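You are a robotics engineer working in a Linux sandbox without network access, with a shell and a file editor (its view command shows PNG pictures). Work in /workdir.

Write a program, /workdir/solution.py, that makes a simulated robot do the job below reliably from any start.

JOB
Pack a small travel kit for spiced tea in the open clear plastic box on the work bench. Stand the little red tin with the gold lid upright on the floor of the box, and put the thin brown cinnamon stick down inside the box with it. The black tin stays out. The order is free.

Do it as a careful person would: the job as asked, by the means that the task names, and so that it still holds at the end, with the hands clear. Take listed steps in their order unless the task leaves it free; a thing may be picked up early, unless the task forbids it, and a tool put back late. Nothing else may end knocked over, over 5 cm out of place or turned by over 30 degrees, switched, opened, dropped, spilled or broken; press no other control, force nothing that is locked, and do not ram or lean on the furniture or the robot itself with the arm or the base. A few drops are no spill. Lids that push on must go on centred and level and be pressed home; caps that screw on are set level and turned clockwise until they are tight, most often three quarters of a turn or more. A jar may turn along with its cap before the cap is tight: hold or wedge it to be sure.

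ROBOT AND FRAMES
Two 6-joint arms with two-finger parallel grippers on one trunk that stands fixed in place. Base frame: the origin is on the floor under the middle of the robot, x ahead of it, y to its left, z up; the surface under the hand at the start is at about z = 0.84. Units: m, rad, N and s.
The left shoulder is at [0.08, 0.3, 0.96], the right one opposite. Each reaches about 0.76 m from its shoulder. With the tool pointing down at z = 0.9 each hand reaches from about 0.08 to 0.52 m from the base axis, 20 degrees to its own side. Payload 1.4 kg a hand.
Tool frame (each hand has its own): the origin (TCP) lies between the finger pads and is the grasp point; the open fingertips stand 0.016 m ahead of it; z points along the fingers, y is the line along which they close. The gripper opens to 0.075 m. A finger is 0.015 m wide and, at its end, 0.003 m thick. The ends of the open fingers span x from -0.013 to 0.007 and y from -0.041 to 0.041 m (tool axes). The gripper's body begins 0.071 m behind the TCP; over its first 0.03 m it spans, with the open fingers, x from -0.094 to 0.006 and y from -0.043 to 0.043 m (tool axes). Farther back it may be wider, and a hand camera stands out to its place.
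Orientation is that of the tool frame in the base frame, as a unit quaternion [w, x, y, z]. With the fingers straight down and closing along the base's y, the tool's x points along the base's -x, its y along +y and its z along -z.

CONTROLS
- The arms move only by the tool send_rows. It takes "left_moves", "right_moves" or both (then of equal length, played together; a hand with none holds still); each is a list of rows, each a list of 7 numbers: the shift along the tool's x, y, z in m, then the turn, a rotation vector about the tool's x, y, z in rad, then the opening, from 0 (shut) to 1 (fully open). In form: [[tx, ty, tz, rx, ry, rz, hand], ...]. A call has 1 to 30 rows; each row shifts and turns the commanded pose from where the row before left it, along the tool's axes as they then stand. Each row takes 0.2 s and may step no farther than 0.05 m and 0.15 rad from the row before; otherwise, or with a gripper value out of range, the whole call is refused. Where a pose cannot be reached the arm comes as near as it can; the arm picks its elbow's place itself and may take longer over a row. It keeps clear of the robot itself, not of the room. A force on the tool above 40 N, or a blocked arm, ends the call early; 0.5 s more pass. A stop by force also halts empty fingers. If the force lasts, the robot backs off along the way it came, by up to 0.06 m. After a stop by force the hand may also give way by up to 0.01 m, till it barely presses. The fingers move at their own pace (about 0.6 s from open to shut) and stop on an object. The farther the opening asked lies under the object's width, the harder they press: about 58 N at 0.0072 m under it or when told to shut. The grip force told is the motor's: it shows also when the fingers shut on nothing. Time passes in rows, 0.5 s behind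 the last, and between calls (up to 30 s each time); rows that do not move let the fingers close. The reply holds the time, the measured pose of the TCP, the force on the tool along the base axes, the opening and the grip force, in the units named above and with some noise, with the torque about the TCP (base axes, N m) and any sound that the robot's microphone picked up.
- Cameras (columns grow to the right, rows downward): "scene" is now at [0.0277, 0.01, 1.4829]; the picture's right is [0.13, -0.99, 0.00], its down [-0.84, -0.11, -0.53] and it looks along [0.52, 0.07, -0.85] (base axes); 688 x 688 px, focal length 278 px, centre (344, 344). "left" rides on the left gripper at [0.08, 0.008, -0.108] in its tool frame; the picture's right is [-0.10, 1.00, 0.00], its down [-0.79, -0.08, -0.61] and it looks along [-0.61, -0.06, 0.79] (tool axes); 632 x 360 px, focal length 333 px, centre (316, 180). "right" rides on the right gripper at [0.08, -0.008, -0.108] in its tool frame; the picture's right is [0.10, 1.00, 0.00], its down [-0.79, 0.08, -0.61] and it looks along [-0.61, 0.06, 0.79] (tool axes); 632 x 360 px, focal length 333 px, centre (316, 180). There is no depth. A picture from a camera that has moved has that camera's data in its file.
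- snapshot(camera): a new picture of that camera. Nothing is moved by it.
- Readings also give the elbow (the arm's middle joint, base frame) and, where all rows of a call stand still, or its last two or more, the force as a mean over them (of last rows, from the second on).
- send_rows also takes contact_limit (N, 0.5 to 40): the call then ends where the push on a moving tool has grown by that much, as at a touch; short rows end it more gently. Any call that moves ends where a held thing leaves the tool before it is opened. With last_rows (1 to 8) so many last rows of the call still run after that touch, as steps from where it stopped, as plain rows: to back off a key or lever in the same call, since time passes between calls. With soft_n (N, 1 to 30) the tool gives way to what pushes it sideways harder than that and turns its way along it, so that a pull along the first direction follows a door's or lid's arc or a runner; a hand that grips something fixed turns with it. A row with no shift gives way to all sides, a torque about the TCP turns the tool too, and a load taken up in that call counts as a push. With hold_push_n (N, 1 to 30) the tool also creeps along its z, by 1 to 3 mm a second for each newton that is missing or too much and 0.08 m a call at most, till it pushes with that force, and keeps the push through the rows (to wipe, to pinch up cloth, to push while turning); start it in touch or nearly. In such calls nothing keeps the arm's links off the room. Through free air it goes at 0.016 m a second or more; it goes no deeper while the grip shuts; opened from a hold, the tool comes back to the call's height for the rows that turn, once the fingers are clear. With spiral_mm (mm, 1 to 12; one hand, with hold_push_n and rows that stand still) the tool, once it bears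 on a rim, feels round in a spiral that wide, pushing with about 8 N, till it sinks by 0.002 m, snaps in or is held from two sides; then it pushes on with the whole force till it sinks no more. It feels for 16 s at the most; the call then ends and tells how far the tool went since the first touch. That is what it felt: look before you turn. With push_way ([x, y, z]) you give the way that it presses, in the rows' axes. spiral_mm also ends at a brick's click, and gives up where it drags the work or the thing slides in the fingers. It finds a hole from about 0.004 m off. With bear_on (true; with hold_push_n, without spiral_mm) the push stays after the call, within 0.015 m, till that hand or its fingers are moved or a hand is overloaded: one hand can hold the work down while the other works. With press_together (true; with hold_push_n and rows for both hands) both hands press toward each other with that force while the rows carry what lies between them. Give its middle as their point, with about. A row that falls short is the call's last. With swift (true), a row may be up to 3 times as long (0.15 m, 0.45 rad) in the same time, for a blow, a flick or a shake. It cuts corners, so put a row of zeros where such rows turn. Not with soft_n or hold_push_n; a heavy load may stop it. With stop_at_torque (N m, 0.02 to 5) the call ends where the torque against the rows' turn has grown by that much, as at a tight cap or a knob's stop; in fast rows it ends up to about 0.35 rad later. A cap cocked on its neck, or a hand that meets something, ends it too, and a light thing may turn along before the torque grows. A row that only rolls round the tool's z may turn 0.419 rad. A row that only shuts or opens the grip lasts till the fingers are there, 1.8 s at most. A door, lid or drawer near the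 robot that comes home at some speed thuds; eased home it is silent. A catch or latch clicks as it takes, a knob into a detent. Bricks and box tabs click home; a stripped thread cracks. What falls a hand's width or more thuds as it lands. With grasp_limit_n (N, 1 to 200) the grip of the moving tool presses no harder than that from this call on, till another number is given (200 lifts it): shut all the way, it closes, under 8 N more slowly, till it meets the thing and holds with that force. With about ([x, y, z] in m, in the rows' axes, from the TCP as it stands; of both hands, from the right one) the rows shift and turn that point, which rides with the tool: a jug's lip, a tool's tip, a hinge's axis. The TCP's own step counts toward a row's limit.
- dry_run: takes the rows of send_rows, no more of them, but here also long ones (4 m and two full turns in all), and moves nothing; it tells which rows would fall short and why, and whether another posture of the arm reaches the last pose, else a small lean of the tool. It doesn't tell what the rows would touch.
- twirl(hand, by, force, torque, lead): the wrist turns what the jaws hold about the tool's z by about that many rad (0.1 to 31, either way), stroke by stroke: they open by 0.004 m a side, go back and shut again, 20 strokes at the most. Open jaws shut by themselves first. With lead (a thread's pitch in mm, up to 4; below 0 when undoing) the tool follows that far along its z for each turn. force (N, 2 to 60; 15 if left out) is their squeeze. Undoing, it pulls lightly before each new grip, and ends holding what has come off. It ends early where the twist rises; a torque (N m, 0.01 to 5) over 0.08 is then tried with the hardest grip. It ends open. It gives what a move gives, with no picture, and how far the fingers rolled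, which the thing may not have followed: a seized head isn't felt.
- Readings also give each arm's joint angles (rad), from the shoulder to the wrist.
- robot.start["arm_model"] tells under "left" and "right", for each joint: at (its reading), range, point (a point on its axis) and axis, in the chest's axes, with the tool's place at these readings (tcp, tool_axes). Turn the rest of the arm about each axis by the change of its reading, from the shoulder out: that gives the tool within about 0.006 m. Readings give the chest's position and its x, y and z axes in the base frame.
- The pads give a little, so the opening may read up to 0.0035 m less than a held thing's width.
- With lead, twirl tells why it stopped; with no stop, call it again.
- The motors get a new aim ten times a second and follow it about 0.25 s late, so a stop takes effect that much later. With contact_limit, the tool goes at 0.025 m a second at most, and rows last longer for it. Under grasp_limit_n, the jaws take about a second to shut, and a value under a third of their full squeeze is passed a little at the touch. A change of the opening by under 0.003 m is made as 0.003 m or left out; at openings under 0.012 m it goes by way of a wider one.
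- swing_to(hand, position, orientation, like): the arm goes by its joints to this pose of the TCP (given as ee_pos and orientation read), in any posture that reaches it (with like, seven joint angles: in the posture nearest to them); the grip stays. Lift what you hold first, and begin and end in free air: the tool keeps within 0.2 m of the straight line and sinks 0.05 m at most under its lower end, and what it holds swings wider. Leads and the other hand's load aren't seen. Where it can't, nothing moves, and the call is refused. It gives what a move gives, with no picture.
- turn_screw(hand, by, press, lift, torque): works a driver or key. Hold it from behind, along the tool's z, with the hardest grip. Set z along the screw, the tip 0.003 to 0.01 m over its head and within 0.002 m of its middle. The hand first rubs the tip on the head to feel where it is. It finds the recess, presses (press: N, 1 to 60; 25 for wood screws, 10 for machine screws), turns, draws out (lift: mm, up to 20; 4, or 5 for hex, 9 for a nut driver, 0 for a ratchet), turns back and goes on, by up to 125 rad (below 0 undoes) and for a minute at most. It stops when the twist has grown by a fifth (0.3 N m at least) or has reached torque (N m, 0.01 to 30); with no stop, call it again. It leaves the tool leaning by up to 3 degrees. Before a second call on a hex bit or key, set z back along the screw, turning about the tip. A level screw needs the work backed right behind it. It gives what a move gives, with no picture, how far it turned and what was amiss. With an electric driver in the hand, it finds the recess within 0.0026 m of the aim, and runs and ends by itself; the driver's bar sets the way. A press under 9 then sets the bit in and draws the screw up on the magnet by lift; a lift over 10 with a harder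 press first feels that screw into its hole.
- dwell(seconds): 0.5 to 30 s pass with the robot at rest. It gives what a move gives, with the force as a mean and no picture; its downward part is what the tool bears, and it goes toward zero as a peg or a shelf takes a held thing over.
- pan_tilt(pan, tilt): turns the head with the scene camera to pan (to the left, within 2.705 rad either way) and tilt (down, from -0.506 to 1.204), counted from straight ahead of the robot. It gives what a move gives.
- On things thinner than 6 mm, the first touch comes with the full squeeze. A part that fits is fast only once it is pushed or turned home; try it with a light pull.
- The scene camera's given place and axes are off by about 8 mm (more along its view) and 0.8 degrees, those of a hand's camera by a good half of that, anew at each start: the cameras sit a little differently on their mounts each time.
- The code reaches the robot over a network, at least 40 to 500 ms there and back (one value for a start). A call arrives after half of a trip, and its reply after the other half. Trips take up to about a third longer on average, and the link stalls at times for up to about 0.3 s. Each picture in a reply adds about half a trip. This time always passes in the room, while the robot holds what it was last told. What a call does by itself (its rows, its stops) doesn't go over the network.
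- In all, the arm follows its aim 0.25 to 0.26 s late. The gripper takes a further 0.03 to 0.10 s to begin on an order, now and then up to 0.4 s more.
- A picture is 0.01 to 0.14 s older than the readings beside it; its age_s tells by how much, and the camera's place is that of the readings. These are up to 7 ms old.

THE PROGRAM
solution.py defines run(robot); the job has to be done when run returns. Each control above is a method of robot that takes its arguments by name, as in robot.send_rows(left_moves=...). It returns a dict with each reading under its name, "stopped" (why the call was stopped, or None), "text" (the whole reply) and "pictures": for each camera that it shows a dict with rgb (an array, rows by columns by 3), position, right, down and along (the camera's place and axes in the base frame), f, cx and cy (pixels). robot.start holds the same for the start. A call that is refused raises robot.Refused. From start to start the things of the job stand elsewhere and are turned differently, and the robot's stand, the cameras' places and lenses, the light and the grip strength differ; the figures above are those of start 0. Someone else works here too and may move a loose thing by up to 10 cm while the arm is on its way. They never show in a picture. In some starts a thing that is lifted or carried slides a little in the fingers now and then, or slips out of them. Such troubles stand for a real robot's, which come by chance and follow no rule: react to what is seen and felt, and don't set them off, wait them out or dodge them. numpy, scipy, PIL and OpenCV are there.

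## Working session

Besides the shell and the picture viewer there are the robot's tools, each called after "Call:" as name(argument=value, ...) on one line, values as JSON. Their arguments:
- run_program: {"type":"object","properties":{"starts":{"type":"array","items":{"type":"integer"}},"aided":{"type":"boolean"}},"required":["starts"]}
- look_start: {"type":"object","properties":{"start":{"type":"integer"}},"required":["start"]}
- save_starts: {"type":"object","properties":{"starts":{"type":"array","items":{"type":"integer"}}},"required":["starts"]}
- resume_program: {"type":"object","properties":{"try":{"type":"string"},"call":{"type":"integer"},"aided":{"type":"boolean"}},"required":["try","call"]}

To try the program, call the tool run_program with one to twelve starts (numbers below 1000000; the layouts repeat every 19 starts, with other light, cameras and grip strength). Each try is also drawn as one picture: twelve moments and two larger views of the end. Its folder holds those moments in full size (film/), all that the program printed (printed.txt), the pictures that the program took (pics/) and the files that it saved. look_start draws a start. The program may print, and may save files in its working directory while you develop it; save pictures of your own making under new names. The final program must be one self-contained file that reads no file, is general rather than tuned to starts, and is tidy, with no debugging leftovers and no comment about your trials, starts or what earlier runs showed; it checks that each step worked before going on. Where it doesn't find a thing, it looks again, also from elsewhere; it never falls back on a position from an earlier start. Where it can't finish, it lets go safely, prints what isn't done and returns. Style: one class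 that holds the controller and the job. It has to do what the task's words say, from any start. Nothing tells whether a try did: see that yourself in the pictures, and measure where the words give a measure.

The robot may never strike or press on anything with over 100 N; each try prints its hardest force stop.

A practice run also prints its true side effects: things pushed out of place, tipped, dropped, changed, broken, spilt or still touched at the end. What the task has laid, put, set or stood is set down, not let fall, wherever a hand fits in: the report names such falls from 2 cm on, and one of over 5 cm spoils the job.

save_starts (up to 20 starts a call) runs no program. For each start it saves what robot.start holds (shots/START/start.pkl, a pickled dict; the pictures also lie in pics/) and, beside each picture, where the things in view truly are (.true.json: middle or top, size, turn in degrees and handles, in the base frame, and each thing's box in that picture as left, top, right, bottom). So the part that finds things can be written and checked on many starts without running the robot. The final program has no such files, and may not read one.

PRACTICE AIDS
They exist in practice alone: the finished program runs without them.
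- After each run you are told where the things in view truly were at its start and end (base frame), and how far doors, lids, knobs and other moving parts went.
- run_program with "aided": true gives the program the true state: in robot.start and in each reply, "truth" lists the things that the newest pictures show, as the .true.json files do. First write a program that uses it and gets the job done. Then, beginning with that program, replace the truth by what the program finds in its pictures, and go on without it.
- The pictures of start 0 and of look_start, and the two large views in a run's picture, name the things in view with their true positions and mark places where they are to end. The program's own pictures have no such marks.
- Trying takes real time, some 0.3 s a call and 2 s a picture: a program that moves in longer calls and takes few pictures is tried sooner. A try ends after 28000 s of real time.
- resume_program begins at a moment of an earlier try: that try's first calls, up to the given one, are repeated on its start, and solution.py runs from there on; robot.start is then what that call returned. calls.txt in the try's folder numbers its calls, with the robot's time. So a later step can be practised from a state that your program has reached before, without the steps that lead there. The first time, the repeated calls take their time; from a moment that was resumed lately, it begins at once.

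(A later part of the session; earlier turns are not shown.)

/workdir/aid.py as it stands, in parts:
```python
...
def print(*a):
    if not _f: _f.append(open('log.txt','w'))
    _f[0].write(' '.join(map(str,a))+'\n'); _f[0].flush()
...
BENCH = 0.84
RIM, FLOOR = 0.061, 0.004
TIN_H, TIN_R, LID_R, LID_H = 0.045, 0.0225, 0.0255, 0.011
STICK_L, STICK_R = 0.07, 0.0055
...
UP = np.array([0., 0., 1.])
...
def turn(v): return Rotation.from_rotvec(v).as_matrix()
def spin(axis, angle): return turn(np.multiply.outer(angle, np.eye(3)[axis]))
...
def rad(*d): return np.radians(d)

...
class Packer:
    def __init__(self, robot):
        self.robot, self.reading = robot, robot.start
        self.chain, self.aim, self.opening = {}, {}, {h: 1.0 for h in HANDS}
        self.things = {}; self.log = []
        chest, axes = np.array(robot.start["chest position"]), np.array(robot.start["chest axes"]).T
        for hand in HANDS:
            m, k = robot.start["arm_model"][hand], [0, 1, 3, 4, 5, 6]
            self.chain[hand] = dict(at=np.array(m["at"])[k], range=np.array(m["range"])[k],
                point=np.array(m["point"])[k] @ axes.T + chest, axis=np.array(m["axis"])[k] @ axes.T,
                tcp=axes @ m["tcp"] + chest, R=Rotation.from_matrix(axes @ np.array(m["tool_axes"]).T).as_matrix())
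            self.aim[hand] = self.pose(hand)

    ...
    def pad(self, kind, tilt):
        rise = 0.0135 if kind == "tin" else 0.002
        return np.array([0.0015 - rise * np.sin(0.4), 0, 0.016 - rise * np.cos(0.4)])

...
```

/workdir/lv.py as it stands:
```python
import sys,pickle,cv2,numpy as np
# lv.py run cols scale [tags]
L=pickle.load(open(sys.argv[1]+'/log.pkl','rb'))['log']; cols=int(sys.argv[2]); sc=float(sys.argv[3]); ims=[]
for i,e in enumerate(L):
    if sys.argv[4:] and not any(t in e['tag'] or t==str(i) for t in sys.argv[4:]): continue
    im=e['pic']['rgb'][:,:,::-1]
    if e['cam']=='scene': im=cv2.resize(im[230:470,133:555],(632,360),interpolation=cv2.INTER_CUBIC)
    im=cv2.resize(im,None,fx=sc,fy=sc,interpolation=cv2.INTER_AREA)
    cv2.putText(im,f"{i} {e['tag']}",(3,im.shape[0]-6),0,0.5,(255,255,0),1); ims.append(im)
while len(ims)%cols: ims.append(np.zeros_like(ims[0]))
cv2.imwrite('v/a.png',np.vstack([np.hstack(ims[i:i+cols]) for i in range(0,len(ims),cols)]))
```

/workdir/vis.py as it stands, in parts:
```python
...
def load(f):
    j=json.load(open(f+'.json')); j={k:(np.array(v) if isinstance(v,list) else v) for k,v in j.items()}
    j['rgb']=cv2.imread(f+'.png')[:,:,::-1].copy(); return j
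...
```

Call:
run_program(starts=[0,1,5,7,9,13,16,17], aided=true)

```text
start 0: the program ran to its end; ended at 164 s after 97 calls; force stops 0; side effects: none; picture: runs/007_start0/film.png
truly, at the start (base frame, m): rooibos tea caddy middle [0.59, 0.011, 0.861], turned 90.0 degrees; food box middle [0.588, 0.211, 0.87], turned -52.0 degrees; lid middle [0.59, -0.099, 0.88], turned 90.0 degrees; black tea caddy middle [0.59, -0.099, 0.861], turned 90.0 degrees; lid middle [0.59, 0.011, 0.88], turned 90.0 degrees; coffee mill crank middle [0.63, 0.598, 0.996], turned to -0.0 degrees (shut 0.0, open 360.0); granite mortar middle [0.78, -0.4, 0.878], turned -90.0 degrees; coffee bean jar middle [0.78, 0.4, 0.89], turned -90.0 degrees; pestle middle [0.8, -0.285, 0.912], turned 90.0 degrees; soda flask middle [0.8, 0.315, 0.93], turned -90.0 degrees
truly, at the end (base frame, m): rooibos tea caddy middle [0.646, 0.255, 0.865], turned 135.0 degrees; food box top [0.622, 0.271, 0.844], turned -53.0 degrees; cinnamon stick middle [0.606, 0.297, 0.85], turned -106.0 degrees; food box middle [0.622, 0.271, 0.87], turned -53.0 degrees; coffee mill crank middle [0.63, 0.598, 0.996], turned to -0.0 degrees (shut 0.0, open 360.0)
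truly, parts that move: coffee mill crank turns from 0 (shut) to 360 (open) degrees: -0 at the start, -0 to -0 on the way, -0 at the end; vacuum canister lid turns from 0 (shut) to 100 (open) degrees: -0 at the start, -0 to -0 on the way, -0 at the end; soda sealing head turns from 0 (shut) to 80 (open) degrees: 0.2 at the start, 0.2 to 0.2 on the way, 0.2 at the end; vacuum canister pump slides from 0 (shut) to 40 (open) mm: -0 at the start, -0 to -0 on the way, -0 at the end; air release button slides from 0 (shut) to 3 (open) mm: -0 at the start, -0 to -0 on the way, -0 at the end

start 1: the program ran to its end; ended at 129 s after 97 calls; force stops 0; side effects: none; picture: runs/007_start1/film.png
truly, at the start (base frame, m): rooibos tea caddy middle [0.59, -0.067, 0.861], turned 90.0 degrees; food box top [0.471, 0.033, 0.844], turned -77.0 degrees; cinnamon stick middle [0.531, 0.181, 0.846], turned -3.0 degrees; food box middle [0.471, 0.033, 0.87], turned -77.0 degrees; lid middle [0.59, -0.177, 0.88], turned 90.0 degrees; black tea caddy middle [0.59, -0.177, 0.861], turned 90.0 degrees; lid middle [0.59, -0.067, 0.88], turned 90.0 degrees; granite mortar middle [0.78, -0.35, 0.878], turned -90.0 degrees; soda flask middle [0.8, 0.365, 0.93], turned -90.0 degrees; coffee bean jar middle [0.78, 0.45, 0.89], turned -90.0 degrees; pestle middle [0.8, -0.235, 0.912], turned 90.0 degrees; coffee mill crank middle [0.63, 0.648, 0.996], turned to -0.0 degrees (shut 0.0, open 360.0)
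truly, at the end (base frame, m): rooibos tea caddy middle [0.462, 0.078, 0.865], turned 112.0 degrees; food box top [0.464, 0.04, 0.844], turned -78.0 degrees; cinnamon stick middle [0.476, 0.014, 0.85], turned 38.0 degrees; food box middle [0.464, 0.04, 0.87], turned -78.0 degrees
truly, parts that move: coffee mill crank turns from 0 (shut) to 360 (open) degrees: -0 at the start, -0 to -0 on the way, -0 at the end; vacuum canister pump slides from 0 (shut) to 40 (open) mm: -0 at the start, -0 to -0 on the way, -0 at the end; vacuum canister lid turns from 0 (shut) to 100 (open) degrees: -0 at the start, -0 to -0 on the way, -0 at the end; air release button slides from 0 (shut) to 3 (open) mm: -0 at the start, -0 to -0 on the way, -0 at the end; soda sealing head turns from 0 (shut) to 80 (open) degrees: 0.2 at the start, 0.2 to 0.2 on the way, 0.2 at the end

start 5: the program ran to its end; ended at 147 s after 96 calls; force stops 0; side effects: none; picture: runs/007_start5/film.png
truly, at the start (base frame, m): rooibos tea caddy middle [0.481, -0.15, 0.861], turned 90.0 degrees; food box top [0.5, 0.014, 0.844], turned -168.0 degrees; cinnamon stick middle [0.385, 0.123, 0.846], turned -157.0 degrees; food box middle [0.5, 0.014, 0.87], turned -168.0 degrees; lid middle [0.481, -0.26, 0.88], turned 90.0 degrees; black tea caddy middle [0.481, -0.26, 0.861], turned 90.0 degrees; lid middle [0.481, -0.15, 0.88], turned 90.0 degrees; garlic clove middle [0.66, -0.515, 0.847], turned 90.0 degrees; granite mortar middle [0.73, -0.4, 0.878], turned -90.0 degrees; coffee bean jar middle [0.73, 0.4, 0.89], turned -90.0 degrees; pestle middle [0.75, -0.285, 0.912], turned 90.0 degrees; soda flask middle [0.75, 0.315, 0.93], turned -90.0 degrees; coffee mill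 crank middle [0.58, 0.598, 0.996], turned to -0.0 degrees (shut 0.0, open 360.0); air release button middle [0.75, -0.14, 0.944], slid to -0.0 (shut 0.0, open 0.003); vacuum canister lid middle [0.746, -0.1, 0.934], turned to -0.0 degrees (shut 0.0, open 100.0); vacuum canister middle [0.75, -0.1, 0.883], turned -90.0 degrees
truly, at the end (base frame, m): rooibos tea caddy middle [0.468, -0.002, 0.865], turned 81.0 degrees; cinnamon stick middle [0.528, 0.012, 0.85], turned -96.0 degrees; food box middle [0.503, 0.017, 0.87], turned -167.0 degrees; lid middle [0.481, -0.26, 0.88], turned 90.0 degrees; coffee mill crank middle [0.58, 0.598, 0.996], turned to -0.0 degrees (shut 0.0, open 360.0); black tea caddy middle [0.481, -0.26, 0.861], turned 90.0 degrees
truly, parts that move: coffee mill crank turns from 0 (shut) to 360 (open) degrees: -0 at the start, -0 to -0 on the way, -0 at the end; air release button slides from 0 (shut) to 3 (open) mm: -0 at the start, -0 to -0 on the way, -0 at the end; vacuum canister lid turns from 0 (shut) to 100 (open) degrees: -0 at the start, -0 to -0 on the way, -0 at the end; vacuum canister pump slides from 0 (shut) to 40 (open) mm: -0 at the start, -0 to -0 on the way, -0 at the end; soda sealing head turns from 0 (shut) to 80 (open) degrees: 0.2 at the start, 0.2 to 0.2 on the way, 0.2 at the end; nutcracker ram slides from -2 (shut) to 38 (open) mm: 0 at the start, 0 to 0 on the way, 0 at the end

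start 7: the program ran to its end; ended at 148 s after 92 calls; force stops 0; side effects: none; picture: runs/007_start7/film.png
truly, at the start (base frame, m): rooibos tea caddy middle [0.54, -0.111, 0.861], turned 90.0 degrees; food box top [0.437, 0.028, 0.844], turned 22.0 degrees; cinnamon stick middle [0.6, 0.159, 0.846], turned -147.0 degrees; food box middle [0.437, 0.028, 0.87], turned 22.0 degrees; lid middle [0.54, -0.221, 0.88], turned 90.0 degrees; black tea caddy middle [0.54, -0.221, 0.861], turned 90.0 degrees; lid middle [0.54, -0.111, 0.88], turned 90.0 degrees; coffee mill crank middle [0.58, 0.548, 0.996], turned to -0.0 degrees (shut 0.0, open 360.0); coffee bean jar middle [0.73, 0.35, 0.89], turned -90.0 degrees; soda flask middle [0.75, 0.265, 0.93], turned -90.0 degrees; pestle middle [0.75, -0.335, 0.912], turned 90.0 degrees; granite mortar middle [0.73, -0.45, 0.878], turned -90.0 degrees; garlic clove middle [0.66, -0.565, 0.847], turned 90.0 degrees; vacuum canister lid middle [0.746, -0.15, 0.934], turned to -0.0 degrees (shut 0.0, open 100.0); vacuum canister middle [0.75, -0.15, 0.883], turned -90.0 degrees; garlic clove middle [0.7, -0.561, 0.847], turned 120.0 degrees
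truly, at the end (base frame, m): rooibos tea caddy middle [0.409, 0.025, 0.865], turned -167.0 degrees; cinnamon stick middle [0.469, 0.036, 0.85], turned -106.0 degrees; food box middle [0.439, 0.027, 0.87], turned 21.0 degrees; coffee mill crank middle [0.58, 0.548, 0.996], turned to -0.0 degrees (shut 0.0, open 360.0)
truly, parts that move: coffee mill crank turns from 0 (shut) to 360 (open) degrees: -0 at the start, -0 to -0 on the way, -0 at the end; vacuum canister lid turns from 0 (shut) to 100 (open) degrees: -0 at the start, -0 to -0 on the way, -0 at the end; vacuum canister pump slides from 0 (shut) to 40 (open) mm: -0 at the start, -0 to -0 on the way, -0 at the end; soda sealing head turns from 0 (shut) to 80 (open) degrees: 0.2 at the start, 0.2 to 0.2 on the way, 0.2 at the end; air release button slides from 0 (shut) to 3 (open) mm: -0 at the start, -0 to -0 on the way, -0 at the end

start 9: the program ran to its end; ended at 121 s after 94 calls; force stops 0; side effects: none; picture: runs/007_start9/film.png
truly, at the start (base frame, m): rooibos tea caddy middle [0.54, -0.008, 0.861], turned 90.0 degrees; food box top [0.495, 0.159, 0.844], turned -63.0 degrees; cinnamon stick middle [0.454, 0.372, 0.846], turned -110.0 degrees; food box middle [0.495, 0.159, 0.87], turned -63.0 degrees; lid middle [0.54, -0.118, 0.88], turned 90.0 degrees; black tea caddy middle [0.54, -0.118, 0.861], turned 90.0 degrees; lid middle [0.54, -0.008, 0.88], turned 90.0 degrees; sauce dish middle [0.66, 0.5, 0.854], turned 90.0 degrees; coffee bean jar middle [0.73, 0.4, 0.89], turned -90.0 degrees; granite mortar middle [0.73, -0.4, 0.878], turned -90.0 degrees; pestle middle [0.75, -0.285, 0.912], turned 90.0 degrees; soda flask middle [0.75, 0.315, 0.93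], turned -90.0 degrees; coffee mill crank middle [0.58, 0.598, 0.996], turned to -0.0 degrees (shut 0.0, open 360.0); air release button middle [0.75, -0.14, 0.944], slid to -0.0 (shut 0.0, open 0.003); vacuum canister lid middle [0.746, -0.1, 0.934], turned to -0.0 degrees (shut 0.0, open 100.0); vacuum canister middle [0.75, -0.1, 0.883], turned -90.0 degrees
truly, at the end (base frame, m): rooibos tea caddy middle [0.508, 0.128, 0.865], turned 140.0 degrees; food box top [0.494, 0.154, 0.844], turned -62.0 degrees; cinnamon stick middle [0.477, 0.183, 0.85], turned 179.0 degrees; food box middle [0.494, 0.154, 0.87], turned -62.0 degrees; coffee mill crank middle [0.58, 0.598, 0.996], turned to -0.0 degrees (shut 0.0, open 360.0)
truly, parts that move: coffee mill crank turns from 0 (shut) to 360 (open) degrees: -0 at the start, -0 to -0 on the way, -0 at the end; air release button slides from 0 (shut) to 3 (open) mm: -0 at the start, -0 to -0 on the way, -0 at the end; vacuum canister lid turns from 0 (shut) to 100 (open) degrees: -0 at the start, -0 to -0 on the way, -0 at the end; vacuum canister pump slides from 0 (shut) to 40 (open) mm: -0 at the start, -0 to -0 on the way, -0 at the end; soda sealing head turns from 0 (shut) to 80 (open) degrees: 0.2 at the start, 0.2 to 0.2 on the way, 0.2 at the end

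start 13: the program ran to its end; ended at 117 s after 92 calls; force stops 0; side effects: none; picture: runs/007_start13/film.png
truly, at the start (base frame, m): rooibos tea caddy middle [0.54, 0.096, 0.861], turned 90.0 degrees; food box top [0.548, 0.279, 0.844], turned -142.0 degrees; cinnamon stick middle [0.468, 0.481, 0.846], turned -79.0 degrees; food box middle [0.548, 0.279, 0.87], turned -142.0 degrees; lid middle [0.54, 0.096, 0.88], turned 90.0 degrees; lid middle [0.54, -0.014, 0.88], turned 90.0 degrees; black tea caddy middle [0.54, -0.014, 0.861], turned 90.0 degrees; granite mortar middle [0.73, -0.35, 0.878], turned -90.0 degrees; pestle middle [0.75, -0.235, 0.912], turned 90.0 degrees; soda flask middle [0.75, 0.365, 0.93], turned -90.0 degrees; sauce dish middle [0.66, 0.55, 0.854], turned 90.0 degrees; coffee bean jar middle [0.73, 0.45, 0.89], turned -90.0 degrees; coffee mill crank middle [0.58, 0.648, 0.996], turned to -0.0 degrees (shut 0.0, open 360.0); soda siphon stand middle [0.768, 0.23, 0.995], turned -90.0 degrees; vacuum canister lid middle [0.746, -0.05, 0.934], turned to -0.0 degrees (shut 0.0, open 100.0); vacuum canister middle [0.75, -0.05, 0.883], turned -90.0 degrees
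truly, at the end (base frame, m): rooibos tea caddy middle [0.573, 0.303, 0.865], turned 66.0 degrees; food box top [0.552, 0.284, 0.844], turned -144.0 degrees; cinnamon stick middle [0.528, 0.26, 0.85], turned -80.0 degrees; food box middle [0.552, 0.284, 0.87], turned -144.0 degrees; coffee mill crank middle [0.58, 0.648, 0.996], turned to -0.0 degrees (shut 0.0, open 360.0); lid middle [0.573, 0.303, 0.884], turned 66.0 degrees
truly, parts that move: coffee mill crank turns from 0 (shut) to 360 (open) degrees: -0 at the start, -0 to -0 on the way, -0 at the end; vacuum canister lid turns from 0 (shut) to 100 (open) degrees: -0 at the start, -0 to -0 on the way, -0 at the end; soda sealing head turns from 0 (shut) to 80 (open) degrees: 0.2 at the start, 0.2 to 0.2 on the way, 0.2 at the end; vacuum canister pump slides from 0 (shut) to 40 (open) mm: -0 at the start, -0 to -0 on the way, -0 at the end; air release button slides from 0 (shut) to 3 (open) mm: -0 at the start, -0 to -0 on the way, -0 at the end

start 16: the program ran to its end; ended at 146 s after 100 calls; force stops 0; side effects: none; picture: runs/007_start16/film.png
truly, at the start (base frame, m): rooibos tea caddy middle [0.384, -0.15, 0.861], turned 90.0 degrees; food box top [0.45, 0.101, 0.844], turned -146.0 degrees; cinnamon stick middle [0.39, 0.258, 0.846], turned 4.0 degrees; food box middle [0.45, 0.101, 0.87], turned -146.0 degrees; lid middle [0.384, -0.26, 0.88], turned 90.0 degrees; black tea caddy middle [0.384, -0.26, 0.861], turned 90.0 degrees; lid middle [0.384, -0.15, 0.88], turned 90.0 degrees; sauce dish middle [0.61, 0.5, 0.854], turned 90.0 degrees; coffee bean jar middle [0.68, 0.4, 0.89], turned -90.0 degrees; soda flask middle [0.7, 0.315, 0.93], turned -90.0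 degrees; coffee mill crank middle [0.53, 0.598, 0.996], turned to -0.0 degrees (shut 0.0, open 360.0); garlic clove middle [0.61, -0.515, 0.847], turned 90.0 degrees; soda siphon stand middle [0.718, 0.18, 0.995], turned -90.0 degrees; granite mortar middle [0.68, -0.4, 0.878], turned -90.0 degrees; pestle middle [0.7, -0.285, 0.912], turned 90.0 degrees; air release button middle [0.7, -0.14, 0.944], slid to -0.0 (shut 0.0, open 0.003)
truly, at the end (base frame, m): rooibos tea caddy middle [0.483, 0.116, 0.865], turned 97.0 degrees; food box top [0.453, 0.105, 0.844], turned -146.0 degrees; cinnamon stick middle [0.433, 0.096, 0.85], turned 152.0 degrees; food box middle [0.453, 0.105, 0.87], turned -146.0 degrees; lid middle [0.384, -0.26, 0.88], turned 90.0 degrees; coffee mill crank middle [0.53, 0.598, 0.996], turned to -0.0 degrees (shut 0.0, open 360.0); black tea caddy middle [0.384, -0.26, 0.861], turned 90.0 degrees; sauce dish middle [0.61, 0.5, 0.854], turned 90.0 degrees
truly, parts that move: coffee mill crank turns from 0 (shut) to 360 (open) degrees: -0 at the start, -0 to -0 on the way, -0 at the end; air release button slides from 0 (shut) to 3 (open) mm: -0 at the start, -0 to -0 on the way, -0 at the end; soda sealing head turns from 0 (shut) to 80 (open) degrees: 0.2 at the start, 0.2 to 0.2 on the way, 0.2 at the end; vacuum canister lid turns from 0 (shut) to 100 (open) degrees: -0 at the start, -0 to -0 on the way, -0 at the end; vacuum canister pump slides from 0 (shut) to 40 (open) mm: -0 at the start, -0 to -0 on the way, -0 at the end

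start 17: the program ran to its end; ended at 154 s after 95 calls; force stops 0; side effects: none; picture: runs/007_start17/film.png
truly, at the start (base frame, m): rooibos tea caddy middle [0.49, -0.282, 0.861], turned 90.0 degrees; cinnamon stick middle [0.474, 0.094, 0.846], turned 52.0 degrees; food box middle [0.495, -0.076, 0.87], turned -94.0 degrees; lid middle [0.49, -0.392, 0.88], turned 90.0 degrees; black tea caddy middle [0.49, -0.392, 0.861], turned 90.0 degrees; sauce dish middle [0.61, 0.5, 0.854], turned 90.0 degrees; coffee bean jar middle [0.68, 0.4, 0.89], turned -90.0 degrees; soda flask middle [0.7, 0.315, 0.93], turned -90.0 degrees; garlic clove middle [0.61, -0.515, 0.847], turned 90.0 degrees; coffee mill crank middle [0.53, 0.598, 0.996], turned to -0.0 degrees (shut 0.0, open 360.0); lid middle [0.49, -0.282, 0.88], turned 90.0 degrees; garlic clove middle [0.65, -0.511, 0.847], turned 120.0 degrees; soda siphon stand middle [0.718, 0.18, 0.995], turned -90.0 degrees; garlic clove middle [0.69, -0.507, 0.847], turned 150.0 degrees; nutcracker ram middle [0.69, -0.65, 0.973], slid to 0.0 (shut -0.002, open 0.038); granite mortar middle [0.68, -0.4, 0.878], turned -90.0 degrees
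truly, at the end (base frame, m): rooibos tea caddy middle [0.498, -0.113, 0.865], turned 78.0 degrees; food box top [0.495, -0.075, 0.844], turned -95.0 degrees; cinnamon stick middle [0.508, -0.042, 0.85], turned -6.0 degrees; food box middle [0.495, -0.075, 0.87], turned -95.0 degrees; lid middle [0.49, -0.392, 0.88], turned 90.0 degrees; black tea caddy middle [0.49, -0.392, 0.861], turned 90.0 degrees; coffee mill crank middle [0.53, 0.598, 0.996], turned to -0.0 degrees (shut 0.0, open 360.0); garlic clove middle [0.61, -0.515, 0.847], turned 90.0 degrees; sauce dish middle [0.61, 0.5, 0.854], turned 90.0 degrees
truly, parts that move: coffee mill crank turns from 0 (shut) to 360 (open) degrees: -0 at the start, -0 to -0 on the way, -0 at the end; nutcracker ram slides from -2 (shut) to 38 (open) mm: 0 at the start, 0 to 0 on the way, 0 at the end; soda sealing head turns from 0 (shut) to 80 (open) degrees: 0.2 at the start, 0.2 to 0.2 on the way, 0.2 at the end; air release button slides from 0 (shut) to 3 (open) mm: -0 at the start, -0 to -0 on the way, -0 at the end; vacuum canister lid turns from 0 (shut) to 100 (open) degrees: -0 at the start, -0 to -0 on the way, -0 at the end; vacuum canister pump slides from 0 (shut) to 40 (open) mm: -0 at the start, -0 to -0 on the way, -0 at the end
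```

```bash
cd /workdir; for s in 0 1 5 7 9 13 16 17; do echo == $s; grep -E ">>|STOP" runs/007_start$s/log.txt | cut -c1-150; done; grep -v "@" runs/007_start0/log.txt | cut -c1-250; for s in 1 7 17; do grep -E "lower|low " runs/007_start$s/log.txt | cut -c1-200; done; python3 lv.py runs/007_start0 4 0.6 boxfar boxnear _far _down after
```

```text
== 0
   >> tin_far box moved [0.032 0.068 0.   ] 0
   >> tin_lifted tin moved [-0.048  0.032  0.079] 0
   >> tin_boxfar tin moved [ 0.02   0.216 -0.002] 2
   >> tin_after tin moved [ 0.001  0.002 -0.088] 0
   >> tin_after box moved [ 0.001 -0.011  0.   ] 0
   >> stick_lifted stick moved [-0.036 -0.018  0.085] 2
   >> stick_boxfar stick moved [ 0.173 -0.067  0.029] 4
   >> stick_after stick moved [ 0.002  0.003 -0.08 ] 0
== 1
   >> tin_lifted tin moved [-0.053 -0.002  0.074] 1
   >> tin_boxfar tin moved [-0.114  0.078 -0.001] 2
   >> tin_after tin moved [ 0.004  0.001 -0.078] 0
   >> tin_after box moved [-0.006  0.009  0.   ] 0
   >> stick_lifted stick moved [0.002 0.036 0.09 ] 4
   >> stick_boxfar stick moved [-0.091 -0.146  0.018] 1
   >> stick_after stick moved [-0.001 -0.003 -0.084] 0
== 5
   >> tin_lifted tin moved [-0.027 -0.014  0.089] 1
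   >> tin_boxfar tin moved [0.023 0.166 0.004] 8
   >> tin_after tin moved [-0.001 -0.002 -0.08 ] 0
   >> stick_lifted stick moved [-0.021  0.045  0.088] 2
   >> stick_boxfar stick moved [ 0.086 -0.15   0.027] 3
   >> stick_after stick moved [ 0.006  0.001 -0.085] 0
== 7
   >> tin_lifted tin moved [-0.04  -0.011  0.079] 2
   >> tin_boxfar tin moved [-0.041  0.124  0.008] 13
   >> tin_after tin moved [ 0.001  0.001 -0.065] 0
   >> stick_lifted stick moved [-0.031  0.024  0.081] 2
   >> stick_boxfar stick moved [-0.166 -0.144  0.026] 3
   >> stick_after stick moved [-0.001  0.    -0.082] 0
== 9
   >> tin_lifted tin moved [-0.038  0.027  0.081] 1
   >> tin_boxfar tin moved [-0.054  0.126  0.001] 2
   >> tin_after tin moved [ 0.002 -0.001 -0.083] 0
   >> tin_after box moved [ 0.    -0.006  0.   ] 0
   >> stick_lifted stick moved [-0.038  0.01   0.087] 2
   >> stick_boxfar stick moved [ 0.08  -0.186  0.029] 1
   >> stick_after stick moved [ 0.     0.    -0.076] 0
== 13
   >> tin_lifted tin moved [-0.037  0.017  0.078] 2
   >> tin_boxfar tin moved [0.016 0.19  0.006] 2
   >> tin_after tin moved [-0.001  0.    -0.082] 0
   >> tin_after box moved [0.002 0.004 0.   ] 0
   >> stick_lifted stick moved [-0.04  -0.013  0.086] 2
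   >> stick_boxfar stick moved [ 0.082 -0.191  0.031] 1
   >> stick_after stick moved [ 0.005 -0.001 -0.087] 0
== 16
   >> tin_lifted tin moved [-0.028  0.035  0.08 ] 1
   >> tin_boxfar tin moved [0.062 0.248 0.006] 2
   >> tin_after tin moved [ 0.006 -0.003 -0.085] 0
   >> tin_after box moved [0.003 0.004 0.   ] 0
   >> stick_lifted stick moved [-0.005  0.033  0.087] 1
   >> stick_boxfar stick moved [ 0.052 -0.215  0.03 ] 7
   >> stick_after stick moved [ 0.003  0.001 -0.086] 0
== 17
   >> tin_lifted tin moved [-0.038 -0.002  0.084] 2
   >> tin_boxfar tin moved [0.009 0.211 0.007] 1
   >> tin_after tin moved [ 0.004 -0.003 -0.081] 0
   >> stick_lifted stick moved [-0.042  0.03   0.082] 2
   >> stick_boxfar stick moved [ 0.063 -0.148  0.031] 10
   >> stick_after stick moved [-0.002 -0.001 -0.084] 0
tin l tilt 37 sc -1.8 | pick gap 50 room 0.35 yaw -30 sd 0 sk 0 | place gap 2.0 room 0.66 0.34 a 36 b 0 yaw 70 sd 0
   >> tin_far box moved [0.032 0.068 0.   ] 0
  settle [[-2.7, 2.9, 0.2], [1.4, 0.4, 0.3]]
  settle [[-0.3, 1.6, 5.0], [-0.3, 1.0, 3.1], [-0.2, 0.3, 1.3], [0.9, -0.1, 1.8], [1.8, -0.8, 1.4], [0.2, -0.1, -4.7]]
grip 45.6 [0.5842 0.0129 0.8744] lag [-0.1  0.8 -0.1] [-1.5, 1.1, 0.1] 0.0491 16.7
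grip 46.8 [0.5842 0.0129 0.8744] lag [-0.1  0.8 -0.1] [-0.2, 1.1, 0.3] 0.0491 16.4
lift 48.6 [0.5348 0.0421 0.9531] lag [ 1.4 -1.6 -6.9] [7.2, -3.5, 1.3] 0.0491 16.8
   >> tin_lifted tin moved [-0.048  0.032  0.079] 0
   >> tin_boxfar tin moved [ 0.02   0.216 -0.002] 2
  settle [[-2.3, -2.3, -0.0], [-0.3, -0.8, 0.1]]
  settle [[-1.3, -1.1, 0.1], [-1.5, -0.6, 0.0], [-1.1, -0.6, 0.0], [-0.3, -0.4, 0.1]]
  lower [12.8 12.9 11.8 10.3  8.3  0.9  0.  -1.2 -1.5] [0.6, 1.7, 2.6, 3.3, 1.1, 3.4, 3.3, 5.3]
  low 74.0 [0.6428 0.251  0.8826] lag [ 2.9  0.3 10.6] [5.8, -1.1, 5.3] 0.0491 16.5
ease 75.1 [0.6426 0.2505 0.8831] lag [ 2.7 -0.2  6.1] [3.2, -0.4, 1.4] 0.0491 16.4
open 76.7 [0.6427 0.2502 0.8835] lag [ 2.8 -0.5  6.5] [0.0, 0.1, 0.4] 0.0571 0.4
up 78.4 [0.6371 0.2505 0.9517] lag [-0.2  1.5 -7.4] [-9.1, 1.4, -4.1] 0.0571 0.1
   >> tin_after tin moved [ 0.001  0.002 -0.088] 0
   >> tin_after box moved [ 0.001 -0.011  0.   ] 0
stick l tilt 22 sc -1.3 | pick gap 62 room 0.88 yaw 30 sd 0 sk 0 | place gap 3.1 room 0.27 -0.04 a -32 b 5 yaw 36 sd 0
  settle [[1.4, 0.1, 0.5]]
  settle [[1.3, -0.1, 0.5], [1.3, -0.1, 0.5], [0.0, -0.2, 0.3]]
  lower [11.4  9.4  6.7  4.   1.   0.1 -0.2 -0.4] [2.2, 1.7, 1.7, 1.6, 3.0, 6.5, 8.0]
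  low 118.2 [0.4463 0.3653 0.859 ] lag [ 2.2 -0.5 13.3] [0.9, -0.4, 8.0] 0.0389 0.1
still 119.4 [0.4462 0.3655 0.8591] lag [ 2.1 -0.3 13.4] [0.8, -0.2, 8.3] 0.0389 0.1
grip 123.9 [0.4468 0.3666 0.859 ] lag [ 2.7  0.8 13.3] [-0.8, -1.4, 6.9] 0.0097 32.9
grip 125.1 [0.4468 0.3667 0.859 ] lag [ 2.7  0.9 13.3] [-0.3, -0.4, 7.2] 0.0097 32.9
lift 126.9 [0.4111 0.3486 0.9458] lag [-2.4  1.6 -6.3] [-1.9, 0.3, -3.0] 0.0095 32.7
   >> stick_lifted stick moved [-0.036 -0.018  0.085] 2
   >> stick_boxfar stick moved [ 0.173 -0.067  0.029] 4
  settle [[-1.5, -0.8, 0.3]]
  settle [[-0.5, -0.8, 0.4]]
  lower [15.6 13.4 10.3  6.3  3.7  2.1  1.2  1.3] [2.1, 2.8, 1.1, 1.0, 2.0, 2.8, 5.5]
  low 146.9 [0.6028 0.297  0.8642] lag [ 2.  -0.6 10.3] [8.5, 0.5, 5.5] 0.0095 33.1
ease 148.1 [0.6025 0.297  0.8645] lag [ 1.7 -0.6  5.6] [-1.4, 0.1, 1.7] 0.0095 32.8
open 149.5 [0.6025 0.2967 0.8646] lag [ 1.7 -0.9  5.7] [-1.0, -0.5, 0.5] 0.0175 0.1
up 151.0 [0.6006 0.2969 0.9305] lag [-0.2 -0.7 -7.4] [-5.5, -1.0, -2.2] 0.0175 0.0
   >> stick_after stick moved [ 0.002  0.003 -0.08 ] 0
  lower [11.5 10.4  9.7  8.   6.6  3.6  3.3  2.3  1.7] [0.7, 1.9, 2.6, 2.2, 2.2, 1.9, 3.9, 2.8]
  low 50.6 [0.4643 0.0677 0.8862] lag [ 5.7  2.4 13.7] [2.6, 2.5, 2.8] 0.0492 16.3
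  lower [10.2  8.6  7.2  4.3  1.6 -0.3 -2.2 -2.3 -2.5] [1.0, 0.7, 0.8, 1.7, 1.4, 3.7, 4.4, 4.8]
  low 90.7 [0.5317 0.1845 0.8569] lag [ 1.9 -0.3 14.3] [2.9, 0.3, 4.8] 0.0399 0.0
  lower [15.9 14.3 12.2  8.4  6.2  3.7 -0.1 -0.6 -0.8 -1.4] [0.2, 0.9, 1.3, 2.5, 1.9, 1.4, 4.1, 4.3, 5.4]
  low 113.4 [0.4737 0.0187 0.8615] lag [ 1.1 -1.9 14.1] [-0.1, 0.2, 5.4] 0.0096 23.8
  lower [12.5 12.4 10.6  6.8  3.9  3.5  3.4  2. ] [0.7, 0.8, 2.2, -0.2, 3.5, 6.3, 8.2]
  low 61.9 [0.4118 0.0128 0.8874] lag [ 1.1 -0.  11.5] [4.7, 3.6, 8.2] 0.0499 16.7
  lower [10.8 10.   6.1  2.2  1.8  1.8  1.7] [1.8, 1.3, 4.0, 3.4, 5.1, 5.9]
  low 101.8 [0.5979 0.1621 0.861 ] lag [ 1.6 -0.  11.7] [8.7, -2.1, 5.9] 0.04 0.0
  lower [14.3 11.2 10.   7.5  4.9  2.4  0.8  0.8  0.4] [0.3, 1.6, 2.1, 1.6, 1.6, 2.8, 4.1, 6.7]
  low 129.7 [0.4657 0.0358 0.8633] lag [ 0.2 -2.5 12.8] [1.9, -1.6, 6.7] 0.0101 22.1
  lower [10.6 10.4 10.5  9. ] [-0.8, 1.2, 1.3]
  low 59.9 [ 0.4909 -0.1057  0.8944] lag [0.5 0.1 5.4] [-0.8, -0.1, 1.3] 0.0502 16.7
  lower [ 8.9  8.3  6.9  4.6  2.6 -0.  -1.1 -1.3 -1.5] [1.4, 1.2, 1.7, 2.7, 3.4, 3.7, 5.5, 6.2]
  low 104.9 [0.4738 0.0952 0.8574] lag [ 2.3 -0.7 14.4] [-0.8, 1.4, 6.2] 0.0399 0.1
  lower [18.2 14.9 13.9 11.2  5.6  3.5  1.9  1.8  1.2] [2.5, 1.7, 1.7, 0.4, -0.9, 1.9, 4.8, 5.0]
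  low 134.2 [ 0.5022 -0.0417  0.8635] lag [ 1.3 -1.2 13.2] [6.0, -3.0, 5.0] 0.0099 20.4
```

View /workdir/v/a.png

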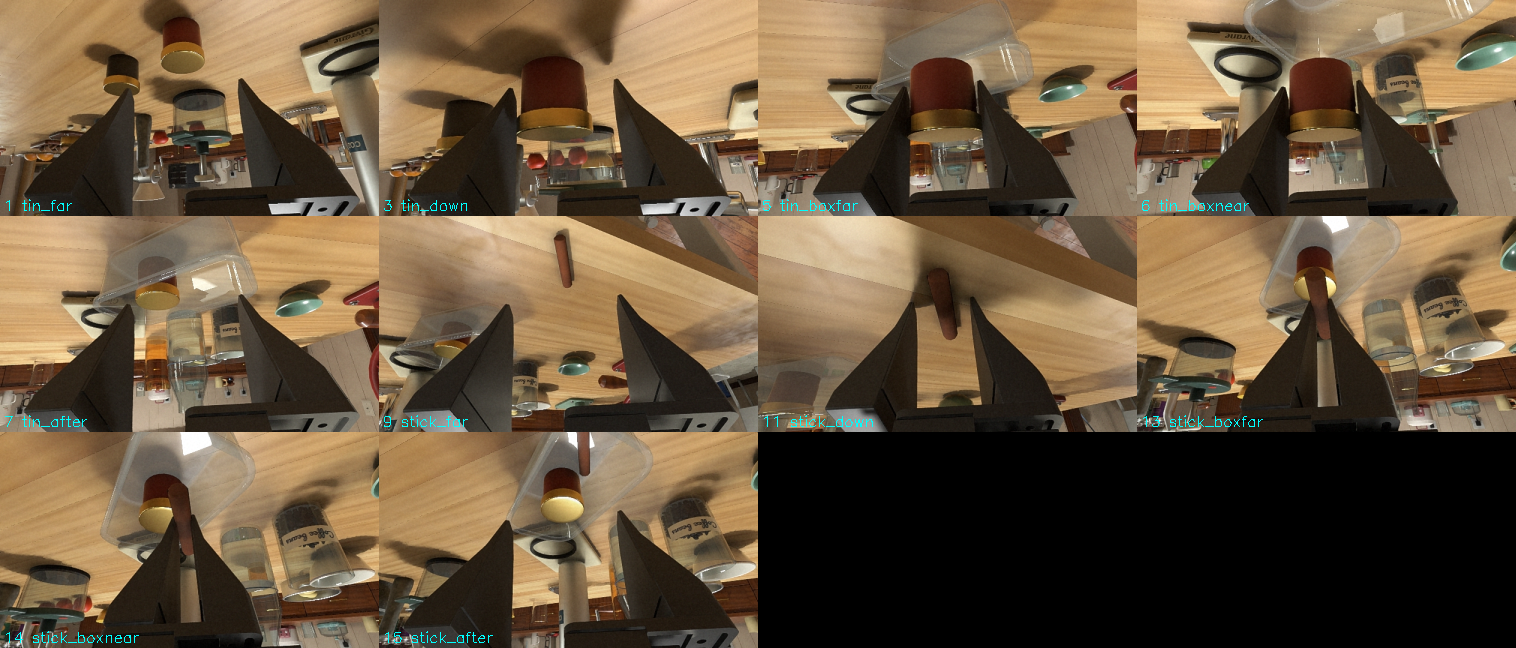

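```bash
cd /workdir; cat > see.py <<'E'
import cv2, numpy as np
from aid import turn, spin, rotvec, grid, rad, BENCH, RIM, TIN_H, TIN_R, LID_R, LID_H, STICK_L, STICK_R, UP
from scipy.spatial.transform import Rotation

# Colour contrasts, as weights on log R, G, B.
DARK, RED, YELLOW, WARM = np.array([-1, -1, -1]) / 3, np.array([1, -1, 0]), np.array([0, 1, -1]), np.array([1, 0, -1])

def edge(points, contrast):
    """Samples of an outline walked with the thing's inside on the left hand as seen: place, direction, contrast."""
    points = np.asarray(points, float)
    along = np.diff(points, axis=0)
    return np.c_[points[:-1] + along / 2, along / np.linalg.norm(along, axis=1)[:, None], np.tile(contrast, (len(along), 1))]

def arc(radius, z, a0, a1, n):
    a = np.radians(np.linspace(a0, a1, n + 1))
    return np.c_[radius * np.cos(a), radius * np.sin(a), z + 0 * a]

def line(a, b, n): return np.linspace(a, b, n + 1)

def tin_outline(body):
    skirt = TIN_H - LID_H
    parts = [edge(arc(TIN_R, 0, 100, 260, 12), body), edge(arc(LID_R, skirt, 110, 250, 10), [0, 4, 0]),
             edge(arc(LID_R, TIN_H, 110, 250, 8), -4 * WARM), edge(arc(LID_R, TIN_H, -90, 90, 14), -18 * RED)]
    for s in (1, -1):
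        parts += [edge(line([-0.002, s * TIN_R, 0.018], [-0.002, s * TIN_R, 0], 5)[::s], body),
                  edge(line([-0.003, s * LID_R, TIN_H], [-0.003, s * LID_R, skirt], 3)[::s], 5 * WARM)]
    return np.vstack(parts)

def stick_outline():
    r, half, brown = 0.0052, STICK_L / 2, 5 * RED + DARK
    cap = arc(r, 0, -60, 60, 4)
    return np.vstack([edge(line([half, r, 0], [-half, r, 0], 10), brown), edge(line([-half, -r, 0], [half, -r, 0], 10), brown),
        edge(np.c_[[half] * 5, cap[:, 1], cap[:, 0]], brown), edge(np.c_[[-half] * 5, -cap[:, 1], -cap[:, 0]], brown)])

def rim_outline(a=0.078, b=0.042, r=0.019, z=RIM - 0.0015):
    a, b = a - r, b - r
    half = np.vstack([line([a + r, -b, z], [a + r, b, z], 8)[:-1], arc(r, z, 0, 90, 5)[:-1] + [a, b, 0],
                      line([a, b + r, z], [-a, b + r, z], 16)[:-1], arc(r, z, 90, 180, 5)[:-1] + [-a, b, 0]])
    return edge(np.vstack([half, half * [-1, -1, 1], half[:1]]), -20 * WARM)

OUTLINE = dict(tin=tin_outline(3 * RED + DARK), black=tin_outline(2.5 * DARK), stick=stick_outline(), box=rim_outline())

def make_view(picture, pivot=None):
    colour = np.log(cv2.GaussianBlur(picture["rgb"].astype(np.float32), (0, 0), 0.8) + 8)
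    return dict(colour=colour, eye=np.array(picture["position"]), axes=np.array([picture[k] for k in ("right", "down", "along")]),
                f=picture["f"], centre=np.array([picture["cx"], picture["cy"]]) - 0.5, pivot=picture["position"] if pivot is None else pivot)

def project(view, P):
    X = (P - view["eye"]) @ view["axes"].T
    scale = view["f"] / np.maximum(X[..., 2:], 0.02)
    return X[..., :2] * scale + view["centre"], scale

def sample(image, uv):
    flat = np.float32(uv).reshape(-1, 2); n = len(flat)
    flat = np.pad(flat, ((0, -n % 1024), (0, 0))).reshape(-1, 1024, 2)
    out = cv2.remap(image, flat, None, cv2.INTER_LINEAR, borderValue=(np.nan,) * 3)
    return out.reshape(-1, *image.shape[2:])[:n].reshape(*uv.shape[:-1], *image.shape[2:])

def placed(view, points, x):
    """x = (thing's place, its yaw, the hand's turn error)"""
    P = points @ np.swapaxes(spin(2, x[..., 3]), -1, -2) + x[..., None, :3]
    return (P - view["pivot"]) @ turn(x[..., 4:]) + view["pivot"]

def contrast(view, kind, outline, x, offsets, width):
    uv, scale = project(view, placed(view, outline[:, :3], x))
    along = project(view, placed(view, outline[:, :3] + 1e-3 * outline[:, 3:6], x))[0] - uv
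    normal = along[..., ::-1] * [-1, 1] / np.linalg.norm(along, axis=-1, keepdims=True)
    def tap(px):
        at = uv[..., None, :] + normal[..., None, :] * (scale * offsets + px)[..., None]
        return np.einsum("...koc,kc->...ko", sample(view["colour"], at), np.float32(outline[:, 6:]))
    if kind == "box":
        side = np.maximum(scale * (0.003 + width), 2.2)
        value = tap(0) - np.maximum(tap(side), tap(-side))
    else:
        side = np.maximum(scale * width, 1.2)
        value = tap(-side) - tap(side)
    if "hidden" in view: value[~(sample(view["hidden"], uv) < 0.5)] = np.nan
    return value, uv, normal, scale

def support(view, kind, outline, x, offsets, width):
    value = np.clip(contrast(view, kind, outline, x, np.array(offsets), width)[0].max(-1), -0.3, 1)
    seen = np.isfinite(value)
    return np.nansum(value, -1) / np.maximum(seen.sum(-1), 0.4 * len(outline))

def facing(view, kind, x):
    away = np.arctan2(*(x[..., :2] - view["eye"][:2]).T[::-1])
    x = x.copy()
    if kind in ("tin", "black"): x[..., 3] = away
    elif kind == "stick": x[..., 3] += np.pi * (np.cos(x[..., 3] - away) < 0)
    return x

def fit(view, kind, outline, x, prior, sigma, reaches):
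    for reach in reaches:
        offsets = np.linspace(-reach, reach, 25)
        value, uv, normal, scale = contrast(view, kind, outline, x, offsets, max(0.0012, reach / 5))
        value = np.nan_to_num(value, nan=-1)
        best = (np.sqrt(np.maximum(value, 0)) * (1 - 0.4 * (offsets / reach) ** 2)).argmax(1)
        weight = np.clip(value[np.arange(len(best)), best], 0, 1)
        target = uv + normal * scale * offsets[best, None]
        noise = np.maximum(reach / 4, 0.5 / scale[:, 0]) * scale[:, 0]
        for _ in range(4):
            tries = x + np.vstack([np.zeros(7), 1e-5 * np.eye(7)])
            miss = ((project(view, placed(view, outline[:, :3], tries))[0] - target) * normal).sum(-1) / noise
            J, w = (miss[1:] - miss[0]) / 1e-5, weight / (1 + miss[0] ** 2)
            H = (J * w) @ J.T + np.diag(sigma ** -2.)
            x = x - np.linalg.solve(H, (J * w) @ miss[0] + (x - prior) * sigma ** -2.)
    return x, float(support(view, kind, outline, x, [0.], 0.0015)), np.sqrt(np.diag(np.linalg.inv(H)))

def search(view, kind, outline, tries, keep):
    tries = facing(view, kind, tries)
    for part, n in ((outline[1::len(outline) // 12], max(len(tries) // 30, 2000)), (outline, 400)):
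        score = np.concatenate([support(view, kind, part, x, [0.] if kind != "box" else [-0.0015, 0.0015], 0.003) for x in np.array_split(tries, len(tries) // 3000 + 1)])
        tries = tries[np.argsort(-score)[:n]]
    found = []
    for x in tries:
        if len(found) < keep[0] and all(np.linalg.norm(x[:2] - y[:2]) > keep[1] for y in found): found.append(x)
    return found

def mesh(*axes): return np.stack(np.meshgrid(*axes), -1).reshape(-1, len(axes))

def scan(view, kind):
    yaws = rad(*range(0, 180, dict(box=6, stick=12).get(kind, 180)))
    z = BENCH + STICK_R * (kind == "stick")
    tries = mesh(np.arange(0.3, 0.74, 0.005), np.arange(-0.62, 0.62, 0.005), z, yaws, 0, 0, 0)
    out = []
    for x in search(view, kind, OUTLINE[kind], tries, (6, 0.03)):
        out.append(fit(view, kind, OUTLINE[kind], x, x, np.array([.02, .02, .002, 1e-3 if len(yaws) == 1 else 0.3, 1e-3, 1e-3, 1e-3]), (0.006, 0.004, 0.004)))
    return sorted(out, key=lambda r: -r[1])

def show(im, view, outline, x, s=1, col=(0, 255, 0)):
    uv = project(view, placed(view, outline[:, :3], x))[0]
    for u in uv: cv2.circle(im, tuple(np.int32(((u + .5) * s - .5) * 16)), 16, col, -1, cv2.LINE_AA, 4)
E
cat > t6.py <<'E'
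from see import *
import pickle,glob,time,sys
np.set_printoptions(precision=1,suppress=True)
for f in sorted(glob.glob('runs/00[67]*/log.pkl')):
    L=pickle.load(open(f,'rb'))['log']
    for e in L:
        if e['tag'] not in sys.argv[1:]: continue
        v=make_view(e['pic']); s=f[5:16]; t=time.time()
        for k in ('tin','black','stick','box'):
            r=scan(v,k); T=e['truth'].get(k)
            d=(r[0][0][:2]-T['at'][:2])*1e3 if T else r[0][0][:2]
            dy=(np.degrees(r[0][0][3]-T['yaw'])+90)%180-90 if T and k in('stick','box') else 0
            s+=f" | {k} {d[0]:.0f} {d[1]:.0f} {dy:.0f}° {r[0][1]:.2f}/{r[1][1]:.2f}"
        print(s,round(time.time()-t,1))
E
python3 t6.py scene
```

```text
006_start2/ | tin 1 9 0° 0.57/0.46 | black 87 932 0° 0.57/0.54 | stick -1 6 1° 0.92/0.83 | box 4 4 0° 0.51/0.32 7.6
007_start0/ | tin 12 -110 0° 0.79/0.79 | black 1 -0 0° 0.82/0.79 | stick 13 -1 1° 1.00/0.74 | box 16 -2 0° 0.65/0.34 7.5
007_start1/ | tin -1 0 0° 0.79/0.65 | black 1 -0 0° 0.78/0.67 | stick -3 -5 -0° 1.00/0.71 | box 52 -552 -12° 0.28/0.28 7.6
007_start13 | tin 5 -5 0° 0.80/0.73 | black 1 -0 0° 0.82/0.81 | stick 1 -4 1° 1.00/0.82 | box 6 -4 1° 0.67/0.46 7.3
007_start16 | tin -6 3 0° 0.73/0.60 | black -6 113 0° 0.75/0.66 | stick -11 -3 1° 1.00/0.62 | box 200 -683 -38° 0.34/0.34 7.6
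007_start17 | tin 11 6 0° 0.56/0.46 | black 10 116 0° 0.54/0.50 | stick 15 6 -1° 1.00/0.68 | box 15 5 -2° 0.57/0.34 7.5
007_start5/ | tin -11 -6 0° 0.73/0.60 | black -11 104 0° 0.74/0.64 | stick -13 -10 1° 0.99/0.81 | box 166 -592 -17° 0.26/0.19 8.0
007_start7/ | tin -0 1 0° 0.80/0.59 | black 1 -0 0° 0.80/0.61 | stick -8 1 0° 1.00/0.87 | box -2 -1 1° 0.45/0.25 8.0
007_start9/ | tin -6 -98 0° 0.71/0.53 | black 1 -0 0° 0.75/0.56 | stick -3 -5 -1° 0.99/0.82 | box 191 -716 58° 0.29/0.23 8.2
```

```bash
cd /workdir; cat > t7.py <<'E'
from see import *
import pickle,glob,time,sys
np.set_printoptions(precision=1,suppress=True,linewidth=200)
rows=[]
for f in sorted(glob.glob('runs/00[7]*/log.pkl')):
    L=pickle.load(open(f,'rb'))['log']; e=L[0]; v=make_view(e['pic']); T=e['truth']
    c=project(v,T['box']['at']+UP*0.03)[0].astype(int); t=project(v,T['tin']['at']+[0,-0.055,0.02])[0].astype(int)
    a=e['pic']['rgb'][c[1]-40:c[1]+40,c[0]-45:c[0]+45,::-1]; ch=(v['colour']@WARM)[c[1]-40:c[1]+40,c[0]-45:c[0]+45]
    b=e['pic']['rgb'][t[1]-20:t[1]+20,t[0]-45:t[0]+45,::-1]; g=lambda x:cv2.cvtColor(np.clip(x,0,255).astype('u1'),cv2.COLOR_GRAY2BGR)
    cr=v['colour'][t[1]-20:t[1]+20,t[0]-45:t[0]+45]
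    rows.append(cv2.resize(np.vstack([a,g(ch*300),b,g(cr@RED*300),g(cr@YELLOW*200)]),None,fx=2.6,fy=2.6,interpolation=cv2.INTER_CUBIC))
cv2.imwrite('v/a.png',np.hstack(rows))
E
python3 t7.py
```

```text
(no output)
```

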